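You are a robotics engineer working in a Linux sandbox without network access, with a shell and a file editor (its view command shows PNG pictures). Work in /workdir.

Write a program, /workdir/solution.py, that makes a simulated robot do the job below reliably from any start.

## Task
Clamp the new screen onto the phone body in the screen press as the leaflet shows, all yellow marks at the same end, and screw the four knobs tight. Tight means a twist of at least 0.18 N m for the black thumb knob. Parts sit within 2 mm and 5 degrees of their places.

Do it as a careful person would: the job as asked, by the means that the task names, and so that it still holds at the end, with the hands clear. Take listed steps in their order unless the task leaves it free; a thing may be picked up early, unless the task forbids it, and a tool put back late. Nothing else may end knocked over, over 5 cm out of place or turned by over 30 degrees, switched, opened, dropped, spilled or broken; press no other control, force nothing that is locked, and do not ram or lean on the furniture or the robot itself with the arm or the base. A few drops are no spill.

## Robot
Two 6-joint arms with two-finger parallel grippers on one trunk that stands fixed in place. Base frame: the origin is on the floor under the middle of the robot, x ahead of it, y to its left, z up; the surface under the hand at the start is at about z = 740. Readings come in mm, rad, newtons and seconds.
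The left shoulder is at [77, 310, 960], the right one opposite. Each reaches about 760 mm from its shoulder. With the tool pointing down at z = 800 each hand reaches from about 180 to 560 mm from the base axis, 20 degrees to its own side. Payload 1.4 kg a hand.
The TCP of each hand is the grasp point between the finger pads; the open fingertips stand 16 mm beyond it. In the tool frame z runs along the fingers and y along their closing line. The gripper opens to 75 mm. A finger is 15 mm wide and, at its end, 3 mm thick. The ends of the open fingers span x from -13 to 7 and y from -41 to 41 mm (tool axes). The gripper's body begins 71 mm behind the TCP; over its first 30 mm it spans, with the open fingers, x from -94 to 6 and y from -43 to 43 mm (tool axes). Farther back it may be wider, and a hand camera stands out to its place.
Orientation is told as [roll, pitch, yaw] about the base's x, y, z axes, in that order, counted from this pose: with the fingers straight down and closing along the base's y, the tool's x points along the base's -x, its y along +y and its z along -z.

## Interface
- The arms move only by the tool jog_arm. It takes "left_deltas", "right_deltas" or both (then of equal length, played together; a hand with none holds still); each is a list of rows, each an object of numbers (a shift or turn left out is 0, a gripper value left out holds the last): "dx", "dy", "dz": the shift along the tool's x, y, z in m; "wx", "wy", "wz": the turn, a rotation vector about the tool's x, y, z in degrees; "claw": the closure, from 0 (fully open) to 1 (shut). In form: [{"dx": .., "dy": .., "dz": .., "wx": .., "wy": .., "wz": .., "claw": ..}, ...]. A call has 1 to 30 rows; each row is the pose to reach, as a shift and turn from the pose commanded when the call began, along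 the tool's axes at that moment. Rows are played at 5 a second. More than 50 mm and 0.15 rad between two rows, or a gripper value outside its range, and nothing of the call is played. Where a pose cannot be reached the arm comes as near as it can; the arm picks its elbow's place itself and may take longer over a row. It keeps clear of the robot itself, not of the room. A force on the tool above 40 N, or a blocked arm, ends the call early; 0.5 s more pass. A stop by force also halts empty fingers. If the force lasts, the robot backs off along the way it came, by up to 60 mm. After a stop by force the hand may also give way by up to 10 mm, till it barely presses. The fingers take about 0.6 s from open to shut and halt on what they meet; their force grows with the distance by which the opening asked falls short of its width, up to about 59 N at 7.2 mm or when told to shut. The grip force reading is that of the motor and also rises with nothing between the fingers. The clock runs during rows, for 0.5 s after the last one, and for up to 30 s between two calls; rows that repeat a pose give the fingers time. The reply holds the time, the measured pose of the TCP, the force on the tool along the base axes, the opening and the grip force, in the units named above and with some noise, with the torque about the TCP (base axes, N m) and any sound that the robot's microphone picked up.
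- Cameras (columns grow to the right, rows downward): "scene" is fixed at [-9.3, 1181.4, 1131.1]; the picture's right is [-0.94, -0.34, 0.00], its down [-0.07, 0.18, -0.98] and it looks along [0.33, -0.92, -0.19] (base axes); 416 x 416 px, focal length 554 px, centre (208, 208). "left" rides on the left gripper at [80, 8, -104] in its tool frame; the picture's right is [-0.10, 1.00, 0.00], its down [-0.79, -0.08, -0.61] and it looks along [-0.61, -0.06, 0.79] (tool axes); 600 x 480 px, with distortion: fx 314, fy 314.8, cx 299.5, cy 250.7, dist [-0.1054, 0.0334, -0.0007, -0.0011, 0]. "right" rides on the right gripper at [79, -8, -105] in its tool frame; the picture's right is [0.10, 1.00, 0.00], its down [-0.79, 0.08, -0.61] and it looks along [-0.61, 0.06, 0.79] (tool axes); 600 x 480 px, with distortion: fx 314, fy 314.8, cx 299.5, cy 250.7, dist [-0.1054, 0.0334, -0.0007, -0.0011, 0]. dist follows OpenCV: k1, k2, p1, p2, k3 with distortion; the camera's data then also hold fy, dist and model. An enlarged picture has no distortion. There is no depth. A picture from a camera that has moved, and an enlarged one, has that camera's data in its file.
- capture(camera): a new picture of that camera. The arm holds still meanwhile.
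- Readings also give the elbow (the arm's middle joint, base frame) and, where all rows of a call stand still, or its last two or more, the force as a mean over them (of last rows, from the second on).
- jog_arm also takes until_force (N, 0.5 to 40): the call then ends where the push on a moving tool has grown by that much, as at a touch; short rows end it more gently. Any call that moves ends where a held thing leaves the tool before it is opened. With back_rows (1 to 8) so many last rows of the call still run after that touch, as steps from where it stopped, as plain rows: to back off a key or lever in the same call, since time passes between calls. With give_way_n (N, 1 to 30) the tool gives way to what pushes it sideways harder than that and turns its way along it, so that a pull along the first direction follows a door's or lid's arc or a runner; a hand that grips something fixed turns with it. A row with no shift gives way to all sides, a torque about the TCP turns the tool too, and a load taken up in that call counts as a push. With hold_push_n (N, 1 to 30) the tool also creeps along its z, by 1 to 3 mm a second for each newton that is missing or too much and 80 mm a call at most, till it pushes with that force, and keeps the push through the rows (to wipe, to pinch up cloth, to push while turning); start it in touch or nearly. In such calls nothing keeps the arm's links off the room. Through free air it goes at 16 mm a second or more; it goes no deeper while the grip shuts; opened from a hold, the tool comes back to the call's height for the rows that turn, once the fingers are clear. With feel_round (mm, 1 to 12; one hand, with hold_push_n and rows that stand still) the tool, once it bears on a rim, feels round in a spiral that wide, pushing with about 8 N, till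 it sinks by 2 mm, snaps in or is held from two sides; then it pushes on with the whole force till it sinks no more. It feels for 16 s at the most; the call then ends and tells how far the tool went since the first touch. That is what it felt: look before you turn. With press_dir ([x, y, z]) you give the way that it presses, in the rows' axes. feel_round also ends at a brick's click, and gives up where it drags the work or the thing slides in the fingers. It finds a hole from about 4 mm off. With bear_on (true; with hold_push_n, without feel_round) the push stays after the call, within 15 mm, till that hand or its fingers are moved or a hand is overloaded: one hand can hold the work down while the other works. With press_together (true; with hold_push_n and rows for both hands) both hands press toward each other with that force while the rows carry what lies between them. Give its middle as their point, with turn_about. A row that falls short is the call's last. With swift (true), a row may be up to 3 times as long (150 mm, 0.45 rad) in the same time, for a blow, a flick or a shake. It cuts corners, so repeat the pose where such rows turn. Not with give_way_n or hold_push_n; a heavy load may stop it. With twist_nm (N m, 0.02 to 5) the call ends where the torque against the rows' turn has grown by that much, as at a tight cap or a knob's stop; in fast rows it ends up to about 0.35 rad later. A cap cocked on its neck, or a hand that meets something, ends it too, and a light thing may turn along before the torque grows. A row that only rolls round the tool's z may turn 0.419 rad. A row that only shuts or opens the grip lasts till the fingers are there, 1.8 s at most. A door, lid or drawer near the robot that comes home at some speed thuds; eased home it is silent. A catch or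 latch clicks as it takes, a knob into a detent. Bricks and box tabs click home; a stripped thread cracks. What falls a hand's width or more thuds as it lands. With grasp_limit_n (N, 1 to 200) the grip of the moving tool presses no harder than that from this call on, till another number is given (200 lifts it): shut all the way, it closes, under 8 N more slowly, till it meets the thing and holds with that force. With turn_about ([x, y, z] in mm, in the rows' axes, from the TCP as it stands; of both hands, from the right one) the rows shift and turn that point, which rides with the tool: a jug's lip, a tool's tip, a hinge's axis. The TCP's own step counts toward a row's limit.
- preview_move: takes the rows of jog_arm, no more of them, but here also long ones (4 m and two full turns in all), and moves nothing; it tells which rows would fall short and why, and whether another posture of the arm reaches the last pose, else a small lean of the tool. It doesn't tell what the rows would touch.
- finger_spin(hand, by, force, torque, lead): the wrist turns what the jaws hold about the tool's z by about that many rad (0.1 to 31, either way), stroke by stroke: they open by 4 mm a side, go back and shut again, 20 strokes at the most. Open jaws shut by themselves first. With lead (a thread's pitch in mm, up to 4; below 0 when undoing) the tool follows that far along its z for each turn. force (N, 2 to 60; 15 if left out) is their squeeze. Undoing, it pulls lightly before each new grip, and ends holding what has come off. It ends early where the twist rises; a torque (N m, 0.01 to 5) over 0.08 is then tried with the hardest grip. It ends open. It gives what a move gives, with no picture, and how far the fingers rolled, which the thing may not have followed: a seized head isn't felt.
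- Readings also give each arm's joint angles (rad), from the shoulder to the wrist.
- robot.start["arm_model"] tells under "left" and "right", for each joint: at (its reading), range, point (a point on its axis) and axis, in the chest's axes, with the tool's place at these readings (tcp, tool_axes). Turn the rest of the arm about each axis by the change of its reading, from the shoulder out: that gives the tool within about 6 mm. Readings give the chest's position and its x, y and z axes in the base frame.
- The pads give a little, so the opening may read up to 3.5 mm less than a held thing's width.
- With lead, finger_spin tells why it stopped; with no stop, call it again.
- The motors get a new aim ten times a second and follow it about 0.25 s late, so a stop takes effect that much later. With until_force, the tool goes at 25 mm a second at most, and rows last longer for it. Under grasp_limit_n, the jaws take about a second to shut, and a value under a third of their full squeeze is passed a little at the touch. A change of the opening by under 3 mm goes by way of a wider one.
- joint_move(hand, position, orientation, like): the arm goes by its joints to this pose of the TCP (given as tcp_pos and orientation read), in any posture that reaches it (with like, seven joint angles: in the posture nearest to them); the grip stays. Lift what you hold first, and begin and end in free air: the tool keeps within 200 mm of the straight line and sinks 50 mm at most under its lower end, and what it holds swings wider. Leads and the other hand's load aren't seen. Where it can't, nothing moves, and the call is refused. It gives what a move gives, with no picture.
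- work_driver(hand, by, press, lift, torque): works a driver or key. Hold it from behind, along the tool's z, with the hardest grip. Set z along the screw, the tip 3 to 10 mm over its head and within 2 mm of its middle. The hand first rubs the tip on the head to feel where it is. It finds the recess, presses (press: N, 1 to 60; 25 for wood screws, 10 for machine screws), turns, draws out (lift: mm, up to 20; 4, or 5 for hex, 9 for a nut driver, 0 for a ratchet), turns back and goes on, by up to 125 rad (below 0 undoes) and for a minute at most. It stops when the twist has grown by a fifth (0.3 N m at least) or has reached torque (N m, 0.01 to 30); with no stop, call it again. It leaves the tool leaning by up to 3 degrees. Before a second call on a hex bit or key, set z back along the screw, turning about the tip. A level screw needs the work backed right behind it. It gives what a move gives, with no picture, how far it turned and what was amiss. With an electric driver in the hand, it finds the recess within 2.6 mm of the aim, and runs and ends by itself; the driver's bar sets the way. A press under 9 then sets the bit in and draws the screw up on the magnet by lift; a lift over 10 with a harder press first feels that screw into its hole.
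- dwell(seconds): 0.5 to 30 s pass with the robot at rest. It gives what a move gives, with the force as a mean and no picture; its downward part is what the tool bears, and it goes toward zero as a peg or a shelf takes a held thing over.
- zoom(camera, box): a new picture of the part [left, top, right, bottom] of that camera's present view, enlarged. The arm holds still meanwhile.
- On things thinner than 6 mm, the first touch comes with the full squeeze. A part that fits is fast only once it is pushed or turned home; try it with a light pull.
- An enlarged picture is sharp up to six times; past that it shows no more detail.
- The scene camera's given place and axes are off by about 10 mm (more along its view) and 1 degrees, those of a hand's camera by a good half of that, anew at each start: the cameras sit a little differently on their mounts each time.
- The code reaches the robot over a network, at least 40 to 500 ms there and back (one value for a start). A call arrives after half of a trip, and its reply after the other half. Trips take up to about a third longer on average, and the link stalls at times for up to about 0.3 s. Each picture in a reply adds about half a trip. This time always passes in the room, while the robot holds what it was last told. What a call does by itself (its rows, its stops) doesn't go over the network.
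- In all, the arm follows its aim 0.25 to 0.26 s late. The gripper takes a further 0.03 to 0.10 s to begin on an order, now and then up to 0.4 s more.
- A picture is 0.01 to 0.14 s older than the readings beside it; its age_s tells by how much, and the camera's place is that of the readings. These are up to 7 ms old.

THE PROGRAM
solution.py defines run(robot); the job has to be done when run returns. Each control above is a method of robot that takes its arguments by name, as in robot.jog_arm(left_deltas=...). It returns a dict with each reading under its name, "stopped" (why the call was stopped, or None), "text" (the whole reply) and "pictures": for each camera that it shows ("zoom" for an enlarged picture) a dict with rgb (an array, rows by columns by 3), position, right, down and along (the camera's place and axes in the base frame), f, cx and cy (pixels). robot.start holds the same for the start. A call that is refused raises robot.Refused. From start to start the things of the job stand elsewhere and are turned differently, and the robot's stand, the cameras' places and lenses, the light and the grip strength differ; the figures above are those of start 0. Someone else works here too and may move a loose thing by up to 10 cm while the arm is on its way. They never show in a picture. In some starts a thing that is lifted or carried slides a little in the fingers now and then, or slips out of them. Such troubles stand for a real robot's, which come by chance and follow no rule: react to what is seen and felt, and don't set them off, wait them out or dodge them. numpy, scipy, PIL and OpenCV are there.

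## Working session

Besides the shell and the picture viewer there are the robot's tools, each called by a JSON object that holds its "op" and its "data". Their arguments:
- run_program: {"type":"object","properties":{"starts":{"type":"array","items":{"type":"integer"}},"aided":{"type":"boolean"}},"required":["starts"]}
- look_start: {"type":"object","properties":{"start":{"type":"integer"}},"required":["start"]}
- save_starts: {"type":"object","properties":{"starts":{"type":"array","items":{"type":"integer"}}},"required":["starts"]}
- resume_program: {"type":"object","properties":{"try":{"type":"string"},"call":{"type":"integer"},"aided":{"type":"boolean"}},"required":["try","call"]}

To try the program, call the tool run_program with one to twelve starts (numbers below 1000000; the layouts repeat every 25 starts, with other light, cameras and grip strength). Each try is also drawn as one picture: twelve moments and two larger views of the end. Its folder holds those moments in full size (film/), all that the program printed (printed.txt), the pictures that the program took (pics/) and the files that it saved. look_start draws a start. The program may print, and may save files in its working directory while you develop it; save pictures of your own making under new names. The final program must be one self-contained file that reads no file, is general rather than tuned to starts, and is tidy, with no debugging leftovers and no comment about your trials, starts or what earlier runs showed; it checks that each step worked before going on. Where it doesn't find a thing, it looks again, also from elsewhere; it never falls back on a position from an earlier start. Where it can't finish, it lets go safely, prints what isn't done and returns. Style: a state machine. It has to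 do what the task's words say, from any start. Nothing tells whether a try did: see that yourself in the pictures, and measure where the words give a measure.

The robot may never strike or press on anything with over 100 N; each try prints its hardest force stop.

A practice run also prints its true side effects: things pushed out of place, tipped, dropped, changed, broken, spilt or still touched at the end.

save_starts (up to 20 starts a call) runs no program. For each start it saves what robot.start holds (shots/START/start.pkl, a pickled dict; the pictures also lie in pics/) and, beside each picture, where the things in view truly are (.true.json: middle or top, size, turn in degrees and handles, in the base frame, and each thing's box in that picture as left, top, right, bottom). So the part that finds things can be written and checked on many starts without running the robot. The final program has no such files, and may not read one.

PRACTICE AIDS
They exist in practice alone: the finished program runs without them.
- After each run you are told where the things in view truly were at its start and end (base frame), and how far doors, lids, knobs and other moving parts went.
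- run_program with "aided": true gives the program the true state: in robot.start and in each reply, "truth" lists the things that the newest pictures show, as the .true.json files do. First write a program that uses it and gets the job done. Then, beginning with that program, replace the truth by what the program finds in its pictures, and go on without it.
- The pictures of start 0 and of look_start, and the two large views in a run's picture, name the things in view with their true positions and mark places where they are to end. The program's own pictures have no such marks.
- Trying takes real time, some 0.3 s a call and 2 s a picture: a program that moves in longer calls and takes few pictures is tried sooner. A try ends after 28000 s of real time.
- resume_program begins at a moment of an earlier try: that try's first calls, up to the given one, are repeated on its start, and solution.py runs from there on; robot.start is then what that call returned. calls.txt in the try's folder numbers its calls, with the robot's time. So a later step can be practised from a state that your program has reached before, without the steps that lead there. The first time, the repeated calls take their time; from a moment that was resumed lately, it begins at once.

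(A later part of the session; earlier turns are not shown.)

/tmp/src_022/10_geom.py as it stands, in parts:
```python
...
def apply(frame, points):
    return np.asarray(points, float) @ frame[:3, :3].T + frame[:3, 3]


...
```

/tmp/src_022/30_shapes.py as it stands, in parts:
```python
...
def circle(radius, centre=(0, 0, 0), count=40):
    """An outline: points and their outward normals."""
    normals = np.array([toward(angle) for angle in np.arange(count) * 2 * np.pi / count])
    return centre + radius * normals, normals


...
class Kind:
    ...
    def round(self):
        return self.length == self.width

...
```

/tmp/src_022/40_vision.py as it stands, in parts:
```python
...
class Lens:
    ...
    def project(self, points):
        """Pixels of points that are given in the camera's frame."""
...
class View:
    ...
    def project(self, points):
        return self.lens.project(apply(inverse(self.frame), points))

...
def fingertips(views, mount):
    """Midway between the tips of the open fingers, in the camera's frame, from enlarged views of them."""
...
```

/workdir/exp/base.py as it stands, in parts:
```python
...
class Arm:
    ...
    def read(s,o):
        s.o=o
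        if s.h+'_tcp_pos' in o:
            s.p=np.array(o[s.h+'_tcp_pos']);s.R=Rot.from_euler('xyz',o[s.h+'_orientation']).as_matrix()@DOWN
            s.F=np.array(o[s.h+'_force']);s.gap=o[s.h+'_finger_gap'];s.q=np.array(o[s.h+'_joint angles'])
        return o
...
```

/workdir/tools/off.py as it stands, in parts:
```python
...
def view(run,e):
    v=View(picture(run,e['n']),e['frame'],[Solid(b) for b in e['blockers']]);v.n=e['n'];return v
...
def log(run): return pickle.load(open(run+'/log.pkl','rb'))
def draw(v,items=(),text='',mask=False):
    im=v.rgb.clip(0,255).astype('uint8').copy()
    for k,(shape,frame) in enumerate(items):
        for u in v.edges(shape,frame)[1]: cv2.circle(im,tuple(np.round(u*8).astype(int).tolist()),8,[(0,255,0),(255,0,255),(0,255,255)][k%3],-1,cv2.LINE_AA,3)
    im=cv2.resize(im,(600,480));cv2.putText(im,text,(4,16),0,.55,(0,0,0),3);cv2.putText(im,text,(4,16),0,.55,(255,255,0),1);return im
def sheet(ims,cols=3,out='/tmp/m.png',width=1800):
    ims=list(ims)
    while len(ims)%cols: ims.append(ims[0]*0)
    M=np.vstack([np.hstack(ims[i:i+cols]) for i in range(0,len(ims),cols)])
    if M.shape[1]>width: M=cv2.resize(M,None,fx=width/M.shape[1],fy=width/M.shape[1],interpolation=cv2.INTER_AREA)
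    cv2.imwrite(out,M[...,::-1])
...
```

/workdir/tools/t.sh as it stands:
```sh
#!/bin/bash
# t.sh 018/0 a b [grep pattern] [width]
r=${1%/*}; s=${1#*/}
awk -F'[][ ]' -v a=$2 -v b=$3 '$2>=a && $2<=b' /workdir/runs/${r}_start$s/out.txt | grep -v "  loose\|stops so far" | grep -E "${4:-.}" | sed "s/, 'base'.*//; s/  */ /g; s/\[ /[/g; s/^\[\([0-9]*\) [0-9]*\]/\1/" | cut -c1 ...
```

```bash
cd /workdir && cat src/40_vision.py src/20_kin.py
```

```text
# ---------------------------------------------------------------- seeing

def camera_pose(picture):
    left, _, right = np.linalg.svd(np.array([picture["right"], picture["down"], picture["along"]]).T)
    return pose(picture["position"], left @ right)


class Lens:
    def __init__(self, picture):
        self.focal = np.array([picture["f"], picture.get("fy", picture["f"])])
        self.centre = np.array([picture["cx"], picture["cy"]]) - 0.5
        self.distortion = np.array(picture.get("dist", np.zeros(5)), float)
        self.size = np.array(picture["rgb"].shape[1::-1])

    def project(self, points):
        """Pixels of points that are given in the camera's frame."""
        x, y = np.moveaxis(np.clip(points[..., :2] / np.maximum(points[..., 2:], 1), -3, 3), -1, 0)
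        k1, k2, p1, p2, k3 = self.distortion
        square = x * x + y * y
        gain = 1 + square * (k1 + square * (k2 + square * k3))
        bent = np.stack([x * gain + 2 * p1 * x * y + p2 * (square + 2 * x * x),
                         y * gain + 2 * p2 * x * y + p1 * (square + 2 * y * y)], -1)
        return bent * self.focal + self.centre

    def ray(self, pixel):
        direction = np.r_[(pixel - self.centre) / self.focal, 1]
        for _ in range(8):
            direction[:2] += (pixel - self.project(direction)) / self.focal
        return direction

    def covers(self, pixels, border):
        return np.all((pixels > border) & (pixels < self.size - 1 - border), -1)


class View:
    """A picture, the pose of its camera, and the solids that are known to block parts of it."""

    def __init__(self, picture, frame, blockers=()):
        self.lens, self.frame, self.blockers = Lens(picture), frame, list(blockers)
        self.rgb = np.asarray(picture["rgb"], np.float32)
        self.grains = {}

    @property
    def eye(self):
        return self.frame[:3, 3]

    def project(self, points):
        return self.lens.project(apply(inverse(self.frame), points))

    def scale(self, point):
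        """Pixels to the millimetre at this point."""
        return self.lens.focal[0] / max(apply(inverse(self.frame), point)[2], 50)

    def on_plane(self, pixel, z):
        direction = self.frame[:3, :3] @ self.lens.ray(pixel)
        return self.eye + direction * (z - self.eye[2]) / min(direction[2], -0.05)

    def shift_for(self, point, pixels):
        """The shift, level rather than upward, that moves a point by so many pixels."""
        ways, shift = np.diag([1, 1, 0.3]), np.zeros(3)
        for _ in range(3):
            here = self.project(point + shift)
            shift += (self.project(point) + pixels - here) @ np.linalg.pinv(self.project(point + shift + ways) - here) @ ways
        return shift

    def sees(self, points, margin=1.0):
        seen = self.lens.covers(self.project(points), 4)
        for solid in self.blockers:
            seen[seen] = ~solid.hides(points[seen], self.eye, margin)
        return seen

    def sample(self, pixels):
        pixels = pixels.astype(np.float32)
        return cv2.remap(self.rgb, pixels[..., 0], pixels[..., 1], cv2.INTER_CUBIC, borderMode=cv2.BORDER_REPLICATE)

    def edges(self, shape, frame):
        """The shape's visible edge samples: points, pixels, outward normals in the picture, changes of colour."""
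        rows = shape.edges(apply(inverse(frame), self.eye))
        rows = rows[self.sees(apply(frame, rows[:, :3]))]
        points = apply(frame, rows[:, :3])
        pixels = self.project(points)
        along = unit(self.project(apply(frame, rows[:, :3] + 0.1 * rows[:, 3:6])) - pixels)
        outward = self.project(apply(frame, rows[:, :3] + 0.1 * rows[:, 6:9])) - pixels
        normals = along[:, ::-1] * [-1, 1]
        normals[(normals * outward).sum(1) < 0] *= -1
        return points, pixels, normals, rows[:, 9:]

    def grain(self, shrink):
        """The direction of the edges in the shrunken picture, as the cosine and sine of twice their angle."""
        if shrink not in self.grains:
            small = cv2.resize(self.rgb, None, fx=1 / shrink, fy=1 / shrink, interpolation=cv2.INTER_AREA)
            small = np.log(cv2.GaussianBlur(small, (0, 0), 0.7) + 25)
            dx, dy = (cv2.Scharr(small, cv2.CV_32F, *order) / 32 for order in ((1, 0), (0, 1)))
            strength = (dx * dx + dy * dy).sum(2) + 0.05 ** 2
            grain = np.dstack([(dx * dx - dy * dy).sum(2), 2 * (dx * dy).sum(2)]) / strength[..., None]
            self.grains[shrink] = cv2.GaussianBlur(grain, (0, 0), 0.7)
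        return self.grains[shrink]


def slide(view, shape, frame, reach, cell):
    """Slides the shape's edges over the picture. Gives the best matches: a score and a shift for each."""
    _, pixels, normals, _ = view.edges(shape, frame)
    if len(pixels) < 15:
        return [(0.0, np.zeros(3))]
    middle = apply(frame, EZ * shape.height / 2)
    shrink = max(1, round(view.scale(middle) * cell))
    span = int(reach * view.scale(middle) / shrink) + 1
    grain = np.pad(view.grain(shrink), ((span, span + 2), (span, span + 2), (0, 0)))
    cosine, sine = grain[..., 0].copy(), grain[..., 1].copy()
    score = np.zeros((2 * span + 1, 2 * span + 1), np.float32)
    for (column, row), (x, y) in zip(((pixels + 0.5) / shrink).astype(int).tolist(), normals.tolist()):
        window = np.s_[row:row + 2 * span + 1, column:column + 2 * span + 1]
        score += (x * x - y * y) * cosine[window] + 2 * x * y * sine[window]
    peaks = np.argwhere(score == cv2.dilate(score, np.ones((3, 3), np.uint8)))
    peaks = peaks[np.argsort(-score[tuple(peaks.T)])[:3]]
    return [(score[tuple(peak)] / len(pixels), view.shift_for(middle, (peak[::-1] - span) * shrink)) for peak in peaks]


def find_edges(view, pixels, normals, changes, span):
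    """How far along its normal each edge really lies, in pixels, and whether it was found at all."""
    steps = np.arange(-span - 6, span + 6.1, 0.5)
    lines = pixels[:, None] + steps[None, :, None] * normals[:, None]
    along = (normals[:, ::-1] * [-1, 1])[:, None]
    profile = sum(view.sample(lines + aside * along) for aside in (-1.5, -0.5, 0.5, 1.5)) / 4
    slope = 2 * gaussian_filter1d(profile, 1.6, axis=1, order=1)
    strength = np.where(changes.any(1)[:, None], (slope * changes[:, None]).sum(2), norm(slope))
    steps, before, here, after = steps[12:-12], strength[:, 11:-13], strength[:, 12:-12], strength[:, 13:-11]
    sharp = np.maximum(here - np.minimum(strength[:, 5:-19], strength[:, 19:-5]).clip(0), 0)     # a shadow's edge is soft
    peaks = (here > before) & (here >= after) & (sharp > 2.5)
    best = np.arange(len(pixels)), np.argmax(np.sqrt(sharp) * peaks * np.exp(-0.5 * (steps / span) ** 2), 1)
    bend = np.minimum(before[best] - 2 * here[best] + after[best], -1e-6)
    return steps[best[1]] + np.clip(0.25 * (before[best] - after[best]) / bend, -0.5, 0.5), peaks[best]


@dataclass
class Fit:
    frame: np.ndarray
    share: float        # of the visible edge samples, the part that lies on an edge of the picture
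    count: int

    def good(self, share=0.5):
        return self.share >= share and self.count >= 20


def refine(views, shape, prior, spread, reach, shifts=None):
    """Fits the shape's pose to the edges of the views, as the last of them has it.

    `spread` is how far the shift and the turn may stray from the prior; `shifts` are where to begin in each view.
    Earlier views have a shift of their own, for the play in the arm's joints."""
    shifts = np.zeros((len(views), 3)) if shifts is None else np.array(shifts)
    frame, shifts = moved(prior, shifts[-1]), shifts - shifts[-1]
    stiffness = block_diag(np.linalg.inv(spread @ spread.T), np.eye(3 * len(views) - 3), 1e6 * np.eye(3))
    misses = np.zeros(0)
    for part in (1, 0.7, 0.45, 0.3, 0.15, 0):
        slopes, gaps, widths, limits, total = [], [], [], [], 0
        for index, view in enumerate(views):
            seen_at = moved(frame, shifts[index])
            points, pixels, normals, changes = view.edges(shape, seen_at)
            if len(points) == 0:
                continue
            scale = view.scale(seen_at[:3, 3])
            span = float(np.clip(max(part * reach, 0.6) * scale, 2, 40))
            gap, found = find_edges(view, pixels, normals, changes, span)
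            pull = np.stack([((view.project(points + 0.01 * axis) - pixels) * normals).sum(1) / 0.01
                             for axis in np.eye(3)], 1)
            slope = np.zeros((len(points), len(stiffness)))
            slope[:, :3] = slope[:, 6 + 3 * index:9 + 3 * index] = pull
            slope[:, 3:6] = np.cross(points - seen_at[:3, 3], pull)
            slopes.append(slope[found])
            gaps.append(gap[found])
            widths.append(np.full(found.sum(), span / 4))
            limits.append(np.full(found.sum(), max(1.0, 0.45 * scale)))
            total += len(points)
        if total == 0:
            return Fit(prior, 0.0, 0)
        slopes, gaps, widths = np.vstack(slopes), np.concatenate(gaps), np.concatenate(widths)
        strayed, step = np.r_[difference(frame, prior), shifts.ravel()], np.zeros(len(stiffness))
        for _ in range(6):
            weighted = slopes.T / (1 + ((gaps - slopes @ step) / widths) ** 2)
            step = np.linalg.solve(weighted @ slopes + stiffness, weighted @ gaps - stiffness @ strayed)
        frame, shifts = moved(frame, step[:3], step[3:6]), shifts + step[6:].reshape(-1, 3)
        misses = abs(gaps - slopes @ step) / np.concatenate(limits)
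    return Fit(frame, (misses < 1).sum() / total, int((misses < 1).sum()))


def spread_of(shift, lift, tilt, yaw):
    return np.diag([shift, shift, lift, tilt * DEG, tilt * DEG, yaw * DEG])


def locate(views, shape, guesses, spread, reach, keep=3):
    """The best fit that is found within `reach` of any of the guessed poses."""
    cell = 0.6 if shape.length < 50 else 1.3
    slid = [(guess, matches) for guess in guesses for matches in zip(*(slide(view, shape, guess, reach, cell) for view in views))]
    slid.sort(key=lambda entry: -sum(score for score, _ in entry[1]))
    fits = [refine(views, shape, guess, spread, 3 * cell, [shift for _, shift in matches]) for guess, matches in slid[:keep]]
    return max(fits, key=lambda fit: fit.share * min(1, fit.count / 60))


class Plan:
    """A view redrawn as seen from straight above, on the level z. Rows run along x and columns along y."""
    CELL = 2.0
    CORNER, SIZE = np.array([130.0, -520.0]), (335, 560)

    def __init__(self, view, z):
        self.z = z
        grid = np.dstack([np.moveaxis(np.indices(self.SIZE), 0, -1) * self.CELL + self.CORNER, np.full(self.SIZE, z)])
        self.rgb = np.maximum(view.sample(view.project(grid)), 0)
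        self.seen = view.sees(grid.reshape(-1, 3), 3).reshape(self.SIZE)
        self.seen &= norm(grid - view.eye) < 1.8 * (view.eye[2] - z)

    def patches(self, likeness, length, width, rim, least, seen_part=0.7):
        """Where a patch of this size is like the thing and its rim is not: scores with level poses."""
        half = int((np.hypot(length, width) / 2 + rim) / self.CELL) + 1
        x, y = (np.indices((2 * half + 1, 2 * half + 1)) - half) * self.CELL
        seen = self.seen.astype(np.float32)
        layers = np.dstack([likeness.astype(np.float32) * seen, seen])
        yaws = [0.0] if length == width else np.arange(0, np.pi, 7.5 * DEG)
        scores = []
        for yaw in yaws:
            along, across = x * np.cos(yaw) + y * np.sin(yaw), y * np.cos(yaw) - x * np.sin(yaw)
            outside = (np.hypot(x, y) - width / 2 if length == width
                       else np.maximum(abs(along) - length / 2, abs(across) - width / 2))
            inner, outer = (cv2.filter2D(layers, -1, (mask / mask.sum()).astype(np.float32), borderType=cv2.BORDER_CONSTANT)
                            for mask in (outside < 0, (outside > rim / 2) & (outside < rim)))
            scores.append(inner[..., 0] / np.maximum(inner[..., 1], seen_part)
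                          - (outer[..., 0] + np.maximum(seen_part - outer[..., 1], 0)) / np.maximum(outer[..., 1], seen_part))
        best, turn = np.max(scores, 0), np.argmax(scores, 0)
        found = []
        while best.max() > least and len(found) < 12:
            row, column = np.unravel_index(best.argmax(), self.SIZE)
            place = np.r_[self.CORNER + self.CELL * np.array([row, column]), self.z]
            found.append((float(best[row, column]), level(place, yaws[turn[row, column]])))
            cv2.circle(best, (int(column), int(row)), int(max(0.4 * length, 18) / self.CELL), 0, -1)
        return found


def ramp(values, low, high):
    return np.clip((values - low) / (high - low), 0, 1)


def yellow_at(view, points):
    """How yellow the picture is where it shows these points, from 0 to 1."""
    points = points[view.sees(points)]
    if len(points) == 0:
        return 0.0
    red, green, blue = view.sample(view.project(points)[None])[0].T + 5
    return float(np.mean(ramp(blue / green, 0.55, 0.4) * (green > 0.6 * red)))


def marked_end_first(views, kind, frame):
    """The pose of a phone body or screen with its x to the yellow mark; None if no mark shows."""
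    end = np.array(list(product(np.arange(42, 61.5, 0.5), range(-12, 13, 2), [kind.height])))
    frames = [frame, frame @ level((0, 0, 0), np.pi)]
    yellow = [np.mean([yellow_at(view, apply(frame, end)) for view in views]) for frame in frames]
    return frames[np.argmax(yellow)] if max(yellow) > 0.01 + 2 * min(yellow) else None


def spot_press(view, shape):
    """The press in a view whose camera may be some degrees off: a dark plate with posts and a yellow band."""
    plan = Plan(view, PRESS_Z)
    if not plan.seen.any():
        return None
    red, _, blue = np.moveaxis(plan.rgb, -1, 0)
    dark = ramp(red / np.median(red[plan.seen]), 0.75, 0.55) * ramp((blue + 5) / (red + 5), 0.6, 0.8)
    band = np.linspace((79, -55, 0), (79, 55, 0), 30)
    loose = spread_of(30, 30, 6, 6)
    for (_, frame), end in product(plan.patches(dark, shape.length, shape.width, 14, 0.4)[:2], (0, np.pi)):
        guesses = [moved(frame, EZ * z, EZ * (end + yaw * DEG)) for yaw in (-5, -2.5, 0, 2.5, 5) for z in (-20, 0, 20)]
        fit = refine([view], shape, locate([view], shape, guesses, loose, 30, keep=5).frame, loose, 3)
        if fit.good(0.65) and fit.count > 120 and yellow_at(view, apply(fit.frame, band)) > 0.35:
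            return fit
    return None


def fingertips(views, mount):
    """Midway between the tips of the open fingers, in the camera's frame, from enlarged views of them."""
    lens = views[0].lens
    light = cv2.GaussianBlur(np.max([view.rgb.max(2) for view in views], 0), (0, 0), 0.8)
    dark = light < (np.median(light[:len(light) // 4]) + np.percentile(light, 4)) / 2
    count, labels, stats, _ = cv2.connectedComponentsWithStats(dark.astype(np.uint8))
    if count < 3:
        return None
    rays = []
    for label in 1 + np.argsort(stats[1:, cv2.CC_STAT_AREA])[-2:]:
        rows, columns = np.nonzero(labels == label)
        rays.append(lens.ray(np.array([columns[rows < rows.min() + 6].mean(), rows.min() - 0.5])))
    first, second = sorted(rays, key=lambda ray: ray[0])
    depths, miss = np.linalg.lstsq(np.c_[-first, second], mount[1, :3] * (FULL_GAP + 3), rcond=None)[:2]
    middle = (first * depths[0] + second * depths[1]) / 2 + 1.5 * mount[2, :3]     # the very ends don't show
    return middle if miss.sum() < 25 and norm(apply(mount, middle)) < 30 else None


def board_colour(views, press):
    """The board's colour in these views of one camera, against which other colours are judged."""
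    grid = np.array(list(product(range(-120, 0, 8), [*range(-300, -90, 8), *range(90, 300, 8)], [BOARD_Z - PRESS_Z])))
    points = apply(press, grid)
    return np.median(np.vstack([view.sample(view.project(points)[None])[0][view.sees(points, 5)] for view in views]), 0)


def flat_kind_at(view, frame, board):
    """Which of the four flat parts lies at this pose, by the colours of its top."""
    points = apply(frame, list(product(range(-54, 55, 3), range(-22, 23, 3), [0])))
    colours = view.sample(view.project(points)[None])[0][view.sees(points, 3)]
    red, green, blue = (colours / board + 0.03).T
    if len(red) < 0.9 * len(points):
        return None
    if np.median(red / green) > 1.8:
        return PAD
    if np.mean((green > 1.3 * red) & (green > 0.95 * blue)) > 0.02:
        return PHONE
    return SCREEN if np.mean((blue < 0.6 * green) & (green > 0.5)) > 0.01 and np.median(green) < 0.7 or np.median(green) < 0.4 else PLATE


def spot_parts(view, board, ground_z):
    """What in the view may be a part, with its rough pose."""
    plan = Plan(view, RISER_Z)
    red, green, blue = np.moveaxis(plan.rgb / board + 0.03, -1, 0)
    bluish, dark = ramp(blue / red, 1.06, 1.16), ramp(red, 0.6, 0.45)
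    deep_blue = ramp(blue / red, 2.0, 2.8) * ramp(blue, 0.25, 0.45)
    bright = np.clip(60 * blue, 0, 255).astype(np.uint8)
    disc = cv2.getStructuringElement(cv2.MORPH_ELLIPSE, (17, 17))
    filled = cv2.morphologyEx(bright, cv2.MORPH_CLOSE, np.ones((5, 5), np.uint8))
    white = ramp((filled + 1.0) / (cv2.morphologyEx(filled, cv2.MORPH_OPEN, disc) + 1.0), 1.05, 1.25)
    searches = ((PAD, np.max([bluish, dark, ramp(red / green, 1.8, 2.4)], 0), 16, 0.55),
                (BAR, deep_blue, 14, 0.5),
                (KNOB, dark * (1 - deep_blue), 14, 0.45),
                (COLLAR, white * ramp(blue / red, 0.85, 1.05) * (1 - deep_blue), 10, 0.4))
    found = []
    for like, likeness, rim, least in searches:
        for score, frame in plan.patches(likeness, like.length, like.width, rim, least):
            kind = flat_kind_at(view, frame, board) if like.flat else like
            if kind is not None:
                pixel = view.project(frame[:3, 3])
                feet = np.linspace(*(view.on_plane(pixel, z + kind.height / 2) for z in (PRESS_Z + 40, TABLE_Z)), 61)
                feet -= EZ * kind.height / 2
                foot = feet[np.argmax(feet[:, 2] < ground_z(feet) + (4 if kind.flat else 0.5))]
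                found.append(Part(kind, pose(foot, frame[:3, :3]), score))
    return found


def find_lie(views, kind, frame):
    """How a part lies, given roughly where it is: level, unless it fits clearly better tipped."""
    if kind.round:
        tilts = (30, 60, 90) if kind is COLLAR else (15, 40, 60, 85, 130)
        upright = [np.eye(3)]
        tipped = [rot(toward(way * DEG) * tilt * DEG) for tilt in tilts for way in range(0, 360, 24)] + [rot(EX * np.pi)]
    else:
        ends = (0, 180) if kind is SCREEN else (0,)
        upright = [rot(EZ * (heading(frame[:3, 0]) + (end + yaw) * DEG)) for end in ends for yaw in (-6, -3, 0, 3, 6)]
        tilts = [EY * 8, EY * -8] + [EX * roll for roll in ((-12, 12) if kind.flat else (-20, 20, 90))]
        tipped = [turn @ rot(tilt * DEG) for turn in upright for tilt in tilts]
    middle = apply(frame, EZ * kind.height / 2)
    level_fit, tipped_fit = (locate(views, kind, [pose(middle - turn @ EZ * kind.height / 2, turn) for turn in turns],
                                    spread_of(8, 6, tilt, 8), 20, keep)
                             for turns, tilt, keep in ((upright, 0.3 if kind.round else 5, 4), (tipped, 20, 14 if kind.round else 4)))
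    return tipped_fit if tipped_fit.share > level_fit.share + 0.04 else level_fit


def caught_poses(kind, seat):
    """How a part may lie that has not gone all the way down into its seat."""
    tilted = [seat @ pose(EZ * lift / 2, rot(axis * side * lift / size))
              for axis, size in ((EY, kind.length), (EX, kind.width)) if size > 50 for side in (1, -1) for lift in (5, 10, 16, 22)]
    return tilted + [moved(seat, EZ * lift) for lift in (4, 8, 12, 18)]


def stood_up(kind, frame):
    """The fitted pose with the top up, where either face may be the top, and level if it nearly is."""
    if frame[2, 2] < 0 and kind in (BAR, COLLAR):
        frame = turned_over(kind, frame)
    if tilt_of(frame) > (8 if kind.round else 2.5) * DEG:
        return frame
    return turned_about(frame, apply(frame, kind.middle), np.cross(frame[:3, 2], EZ))


# ---------------------------------------------------------------- the arm's build

SHOULDER_X, SHOULDER_Y, SHOULDER_Z, SHOULDER_OUT = 60.0, 300.0, 960.0, 20.0
UPPER_ARM, FOREARM, WRIST_LINK = 264.0, np.array([245.0, 0.0, 60.0]), 74.0
TIP_IN_TOOL = np.array([5.0, 0.0, 16.0])          # midway between the fingertips
TIP_FROM_WRIST = TIP_IN_TOOL + [44.0, 0.0, 166.3]
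LONGEST_REACH = 511.0
JOINT_LOW = np.array([-2.0, -1.2, 0.25, -1.42, -1.42, -1.96])
JOINT_HIGH = np.array([2.0, 1.95, 2.75, 1.42, 1.42, 1.96])
TRUNK_X, SLAB_X, SLAB_Z = 140.0, 178.0, 875.0     # the hand has to stay ahead of the trunk and of the slab under the arms
FULL_GAP = 75.0
HEEL = np.array([-18.0, 0.0, -3.0])               # the far corner of a finger's end, from its tip
WEDGE_LEAN = 18 * DEG                             # at this lean a finger's wedge points straight down


def forward(sign, joints):
    """The pose of the fingertips (tool axes) of the left (sign 1) or right (-1) arm."""
    turn = rot(EZ * joints[0])
    point = np.array([SHOULDER_X, sign * SHOULDER_Y, SHOULDER_Z]) + turn @ EX * SHOULDER_OUT
    for angle, link in ((joints[1], EZ * UPPER_ARM), (joints[2] - np.pi / 2, FOREARM), (joints[3], EX * WRIST_LINK)):
        turn = turn @ rot(EY * angle)
        point = point + turn @ link
    turn = turn @ rot(EZ * joints[4]) @ rot(EX * joints[5]) @ rot(EY * np.pi / 2)
    return pose(point + turn @ TIP_FROM_WRIST, turn)


def joints_for(sign, tip):
    """The joint angles that put the fingertips at this pose, or None if it is out of reach."""
    wrist = apply(tip, -TIP_FROM_WRIST) - [SHOULDER_X, sign * SHOULDER_Y, SHOULDER_Z]
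    swing = heading(wrist)
    out, across, fingers = toward(swing), toward(swing + np.pi / 2), tip[:3, 2]
    pitch = np.arctan2(-fingers[2], fingers @ out)
    ahead = wrist @ out - SHOULDER_OUT - WRIST_LINK * np.cos(pitch)
    up = wrist[2] + WRIST_LINK * np.sin(pitch)
    reach, fore = np.hypot(ahead, up), norm(FOREARM)
    if not 100 < reach < LONGEST_REACH or trunk_room(tip) < 0:
        return None
    at_shoulder = np.arccos((UPPER_ARM ** 2 + reach ** 2 - fore ** 2) / (2 * UPPER_ARM * reach))
    at_elbow = np.arccos((UPPER_ARM ** 2 + fore ** 2 - reach ** 2) / (2 * UPPER_ARM * fore))
    shoulder = np.pi / 2 - np.arctan2(up, ahead) - at_shoulder
    elbow = np.pi - at_elbow + np.arctan2(FOREARM[2], FOREARM[0])
    unrolled = np.cross(across, np.cos(pitch) * out - np.sin(pitch) * EZ)
    roll = np.arctan2(np.cross(unrolled, tip[:3, 0]) @ fingers, unrolled @ tip[:3, 0])
    joints = np.array([swing, shoulder, elbow, pitch - shoulder - elbow + np.pi / 2, np.arcsin(fingers @ across), roll])
    return joints if np.all((joints > JOINT_LOW) & (joints < JOINT_HIGH)) else None


def bearing(sign, point):
    return heading(point - np.array([SHOULDER_X, sign * SHOULDER_Y, 0]))


def swing_slope(sign, point):
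    """How far a point moves outward for each mm that the shoulder lifts it."""
    out = (point - [SHOULDER_X, sign * SHOULDER_Y, 0]) * [1, 1, 0]
    return out * (SHOULDER_Z - point[2]) / (norm(out) * (norm(out) - SHOULDER_OUT))


def nearest_joints(sign, tip, point, most_tilt):
    """The joints for a pose that may be tilted about a point to bring it within reach, and that tilt."""
    axis = toward(bearing(sign, point) - np.pi / 2)
    for tilt in np.arange(0, most_tilt + 1e-6, DEG):
        joints = joints_for(sign, turned_about(tip, point, axis * tilt))
        if joints is not None:
            return joints, tilt
    return None, most_tilt


def strain(joints):
    """How near the joints are to the ends of their ranges or the arm to being stretched out."""
    room = np.r_[joints - JOINT_LOW, JOINT_HIGH - joints]
    return float(np.sum(np.maximum(1 - room / 0.3, 0) ** 2) + 4 * max(1.1 - joints[2], 0) ** 2)


def jacobian(sign, joints, point=(0, 0, 0)):
    here = forward(sign, joints) @ pose(point)
    return np.array([difference(forward(sign, joints + 1e-5 * step) @ pose(point), here) / 1e-5 for step in np.eye(6)]).T


@lru_cache(maxsize=None)
def hand_corners(gap):
    """The corners of both fingers, the gripper's body and the camera, from the fingertips in tool axes."""
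    sections = ((0, -3, 3), (HEEL[2], HEEL[0], 3.5), (-24, -20, 7), (-74, -52, 26))      # z, far edge's x, thickness
    pieces = [[(x, side * (gap / 2 + y), z) for z, back, thick in pair for x in (back, 2) for y in (0, thick)]
              for side in (-1, 1) for pair in zip(sections, sections[1:])]
    pieces.append([(x, y, z) for z, x, y in product((-80, -150), (-99, 4), (-58, 58))])
    pieces.append([(x, y, z) for x, z in ((4, -121), (75, -106), (90, -121), (75, -136)) for y in (-22, 22)])
    return np.array(pieces, float)


@lru_cache(maxsize=None)
def hand_solids(gap):
    return [Solid.around(corners) for corners in hand_corners(gap)]


def trunk_room(tip):
    corners = apply(tip, hand_corners(0)[-2:])
    return (corners[..., 0] - np.where(corners[..., 2] < SLAB_Z, SLAB_X, TRUNK_X)).min()
```

```bash
cd /workdir && tools/t.sh 022/18 270 322 . 190 | head -90; cat tools/fits.py | head -40
```

```text
273 fit <genexpr> collar 1.00 166 at [519.8 -246.5 736.8] tilt 0 d [-0.5 -6.1 -3.2 -0.1 0.2 2.6]
273 fit <genexpr> collar 1.00 166 at [519.8 -246.5 744.8] tilt 179 d [-0.4 -6. -3.2 -0.2 0.4 2.1]
273 PICK collar [519.8 -246.5 740.8]
273 grasp right yaw -60 lean 18 gap 30.0 cost 0.4 seat None
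275 fit track_part collar 1.00 84 at [519.7 -249.1 737.2] tilt 0 d [-0.1 -2.6 0.4 -0.2 0.3 -0. ]
278 swing tip [517.5 -250.1 737.2] lag [-3. 33. -7. 1. -2. -2.] F [-5.2 -0.4 3.7] gap 29.6
279 set_gap tip [518.4 -249.4 738.2] lag [-1. 1. 2. 0. -0. 0.] F [-0.6 0. 0.3] gap 14.4
281 fit sight_grip collar 1.00 52 at [516. -249.4 774.8] tilt 1 d [0.1 0.5 -0.4 0.1 -0. -0. ]
281 SET_DOWN collar [519.7 -249.1 741.2]
283 swing tip [339.8 38.2 739.6] lag [2. 39. 1. -6. -0. 0.] F [-2.4 -4.6 5. ] gap 14.4
285 set_gap tip [340.2 36.6 741.1] lag [0. 1. -0. -7. 4. 1.] F [-0.5 -0.7 0. ] gap 30.4
286 MEASURE collar [340.5 38.9 744.4]
291 fit <genexpr> collar 0.99 160 at [340.2 39.9 740.2] tilt 0 d [-0.4 1.1 -0.2 -0.1 0.3 4.7]
291 fit <genexpr> collar 0.99 159 at [340. 39.9 740.3] tilt 1 d [1.5 1.3 -0.6 3.4 -28.8 2.1]
291 PICK collar [340.2 39.9 744.2]
291 grasp left yaw -45 lean 24 gap 42.0 cost -0.4 seat [33. 47.]
293 fit track_part collar 0.98 81 at [337.8 35.7 742. ] tilt 0 d [-2.4 -4.2 1.8 -0.2 0.2 -0.3]
296 swing tip [338.2 34.6 741.5] lag [6. 42. -6. 1. 0. 2.] F [-3.7 4.1 7.7] gap 42.0
297 fit track_part collar 0.96 80 at [337. 35.9 741. ] tilt 0 d [-0.8 0.2 -0.9 0.1 0.2 -0. ]
298 set_gap tip [337.6 31.6 742.9] lag [3. 2. 3. 2. 4. 1.] F [1.3 -0.8 1.5] gap 10.8
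298 SETBACK PICK the collar is not in the fingers
298 RECOVER collar [337.1 35.9 745. ]
300 set_gap tip [337.3 31.2 742.9] lag [1. -0. 0. -0. -0. -0.] F [0.7 -0.4 0.2] gap 30.0
306 CHOOSE collar [336.5 32.5 744. ]
306 MEASURE collar [336.5 32.5 744. ]
310 fit <genexpr> collar 0.99 158 at [338.1 40. 740.5] tilt 0 d [1.6 7.5 0.5 -0.1 0.4 -2.7]
310 fit <genexpr> collar 0.99 156 at [338. 40. 740.6] tilt 1 d [3.4 6.9 0.1 -9.8 -27.4 -1.5]
310 PICK collar [338.1 40.1 744.5]
310 grasp left yaw -15 lean 21 gap 42.0 cost -0.4 seat [33. 47.]
312 fit track_part collar 0.96 80 at [338.3 38. 741.4] tilt 0 d [0.2 -2. 0.9 -0.2 0.4 -0. ]
315 swing tip [338.8 38.4 741.7] lag [6. 43. -3. -12. 3. 2.] F [-4.2 3.7 7.6] gap 42.4
316 fit track_part collar 0.98 81 at [337.6 38.4 740.7] tilt 1 d [-0.7 0.4 -0.7 0. 0.1 0.1]
317 set_gap tip [338.8 33.5 742.4] lag [3. -2. 6. 4. 11. 4.] F [0.4 0. -0.9] gap 0.0
317 SETBACK PICK the collar is not in the fingers
317 RECOVER collar [337.7 38.4 744.7]
319 set_gap tip [339.8 40.5 742.9] lag [-5. 3. -1. -17. -23. -7.] F [0.7 1.6 0.4] gap 30.0
exec(open('/workdir/tools/off.py').read())
ims=[];cols=3;bare=False
for a in sys.argv[1:]:
    if a=='bare': bare=True
    elif ':' not in a: cols=int(a)
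    else:
        r,ns=a.split(':');r='runs/%s_start%s'%tuple(r.split('/'));ns=list(map(int,ns.split(',')))
        F=[e for e in log(r) if e['kind']=='fit']
        for n in ns:
            es=[(e,v) for e in F for v in e['views'] if v['n']==n]
            if not es: ims.append(draw(view(r,[e for e in log(r) if e['kind']=='look' and e['n']==n][0]),[],str(n)));continue
            v=view(r,es[0][1]);im=v.rgb.clip(0,255).astype('uint8').copy()
            for k,(e,w) in enumerate(es):
                if not bare:
                    for u in view(r,w).edges(shape_of(e),e['frame'])[1]: cv2.circle(im,tuple(np.round(u*8).astype(int).tolist()),8,[(0,255,0),(255,0,255),(0,255,255)][k%3],-1,cv2.LINE_AA,3)
            v.rgb=im.astype('float32');ims.append(draw(v,[],'%d '%n+' '.join('%s %.2f'%(e['tag'],e['share']) for e,_ in es)))
sheet(ims,cols)
```

```bash
cd /workdir && python3 tools/fits.py 4 022/18:294,297,313,316 022/13:385,397,409,421; ls runs/022_start18/pics | sed -n 1,3p
```

```text
000_left.json
000_left.png
000_right.jsonTraceback (most recent call last):
  File "/workdir/tools/fits.py", line 11, in <module>
    if not es: ims.append(draw(view(r,[e for e in log(r) if e['kind']=='look' and e['n']==n][0]),[],str(n)));continue
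                                      ~~~~~~~~~~~~~~~~~~~~~~~~~~~~~~~~~~~~~~~~~~~~~~~~~~~~~~^^^
IndexError: list index out of range
```

```bash
cd /workdir && python3 tools/fits.py 4 022/18:293,297,312,316 022/13:385,397,409,421
```

```text
(no output)
```

View /tmp/m.png

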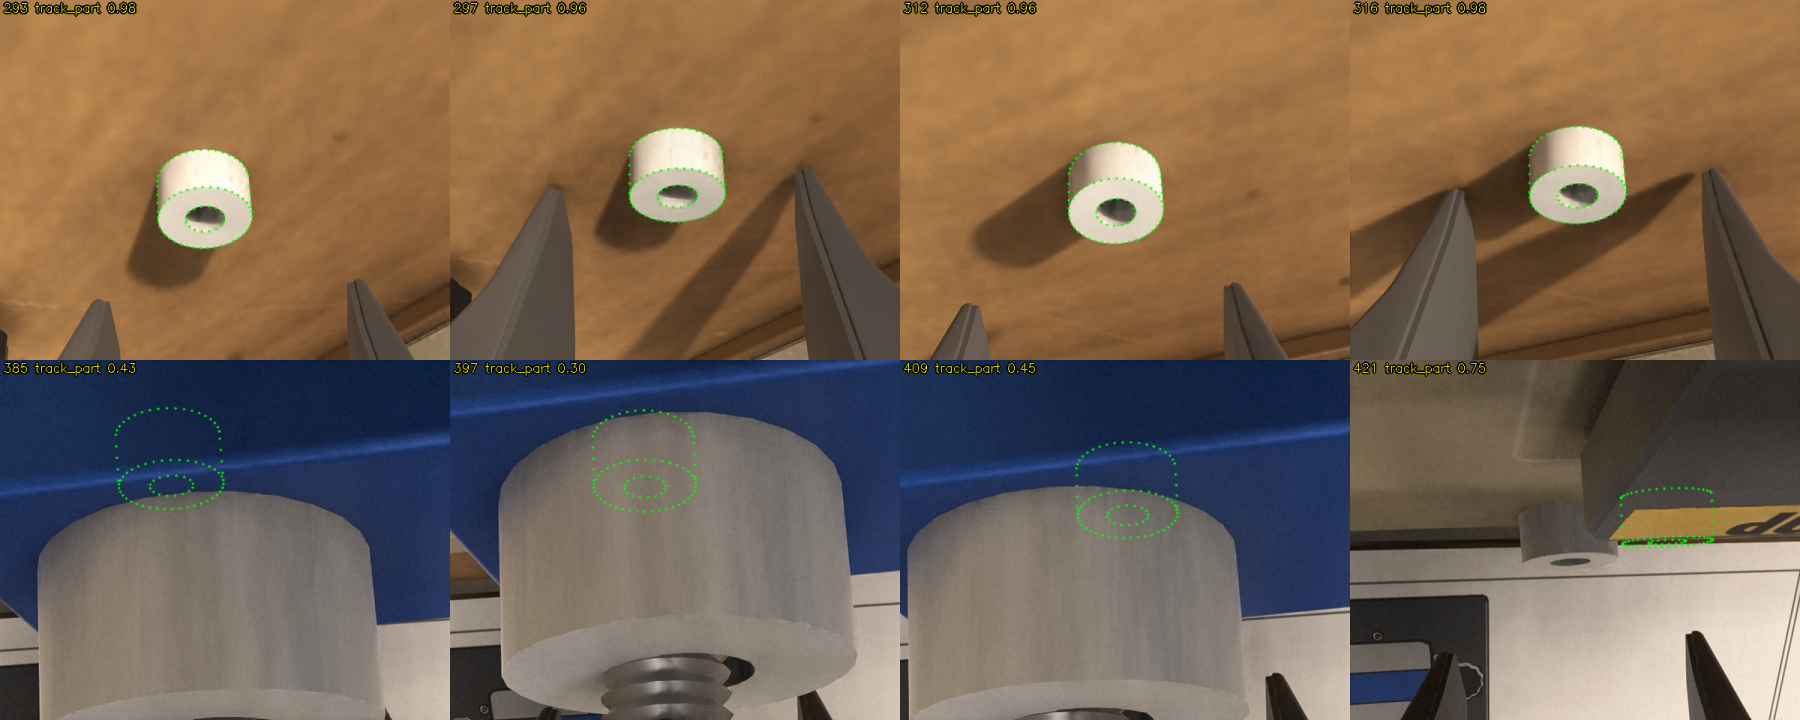

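```bash
cd /workdir && cat tools/off.py; cat > /tmp/ft.py <<'E'
exec(open('/workdir/tools/off.py').read())
ims=[]
for r in sys.argv[1:]:
    r='runs/%s_start%s'%tuple(r.split('/'))
    L=[e for e in log(r) if e['kind']=='look' and e['tag']=='find_fingertips' and e['side']=='left']
    vs=[view(r,e) for e in L]
    m=fingertips(vs[-2:],L[0]['read_mount'])
    print(r,len(L),apply(L[0]['read_mount'],m))
    for v in vs:
        im=v.rgb.clip(0,255).astype('uint8').copy()
        for s in (-1,1):
            u=v.lens.project(m-1.5*L[0]['read_mount'][2,:3]+s*39*L[0]['read_mount'][1,:3])
            cv2.circle(im,tuple(np.round(u).astype(int).tolist()),4,(0,255,0),1)
        v.rgb=im.astype('float32');ims.append(draw(v,[],r))
sheet(ims,2)
E
python3 /tmp/ft.py 022/18 022/13
```

```text
# offline helpers: loads src and run folders
import glob,json,pickle,os,sys,time
for f in sorted(glob.glob('/workdir/src/*.py')): exec(compile(open(f).read(),f,'exec'))
np.set_printoptions(precision=2,suppress=True,linewidth=200)
@lru_cache(None)
def picfiles(run):
    fs=sorted([x for x in glob.glob(f'{run}/pics/*.png') if '/000_' not in x.split('pics')[1]],key=lambda x:int(x.split('/')[-1].split('_')[0]))
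    ns=[e['n'] for e in log(run) if e['kind']=='call' and e['name'] in('zoom','capture')]
    return dict(zip(ns,fs[-len(ns):]))
def picture(run,n):
    f=picfiles(run)[n]
    p=json.load(open(f[:-3]+'json'));p['rgb']=cv2.imread(f)[...,::-1];return p
def view(run,e):
    v=View(picture(run,e['n']),e['frame'],[Solid(b) for b in e['blockers']]);v.n=e['n'];return v
@lru_cache(4)
def log(run): return pickle.load(open(run+'/log.pkl','rb'))
def draw(v,items=(),text='',mask=False):
    im=v.rgb.clip(0,255).astype('uint8').copy()
    for k,(shape,frame) in enumerate(items):
        for u in v.edges(shape,frame)[1]: cv2.circle(im,tuple(np.round(u*8).astype(int).tolist()),8,[(0,255,0),(255,0,255),(0,255,255)][k%3],-1,cv2.LINE_AA,3)
    im=cv2.resize(im,(600,480));cv2.putText(im,text,(4,16),0,.55,(0,0,0),3);cv2.putText(im,text,(4,16),0,.55,(255,255,0),1);return im
def sheet(ims,cols=3,out='/tmp/m.png',width=1800):
    ims=list(ims)
    while len(ims)%cols: ims.append(ims[0]*0)
    M=np.vstack([np.hstack(ims[i:i+cols]) for i in range(0,len(ims),cols)])
    if M.shape[1]>width: M=cv2.resize(M,None,fx=width/M.shape[1],fy=width/M.shape[1],interpolation=cv2.INTER_AREA)
    cv2.imwrite(out,M[...,::-1])
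PRESS=PressShape();KINDS={k.name:k for k in LEAFLET};U6=np.array([1,1,1,1/DEG,1/DEG,1/DEG])
def kind_of(name):
    for w,k in (('pad ',PAD),('silicone',PAD),('phone',PHONE),('black screen',SCREEN),('plate',PLATE),('clamp bar',BAR),('collar',COLLAR),('knob',KNOB)):
        if w in name: return k
def shape_of(e):
    if e['shape']!='press': return KINDS[e['shape']]
    s=PressShape(); s.seated=[Part(KINDS[n],f) for n,f in e['seated']]; return s
def show_fits(run,ns,cols=3,bare=False):
    ims=[]
    for e in log(run):
        if e['kind']=='fit' and (ns(e) if callable(ns) else e['n'] in ns):
            ims+=[draw(view(run,v),[] if bare else [(shape_of(e),e['frame'])],'%d %s %.2f'%(v['n'],e['tag'],e['share'])) for v in e['views']]
    return ims
runs/022_start18 2 [ 9.93  0.82 -7.7 ]
runs/022_start13 2 [-0.44 -2.99 -3.46]
```

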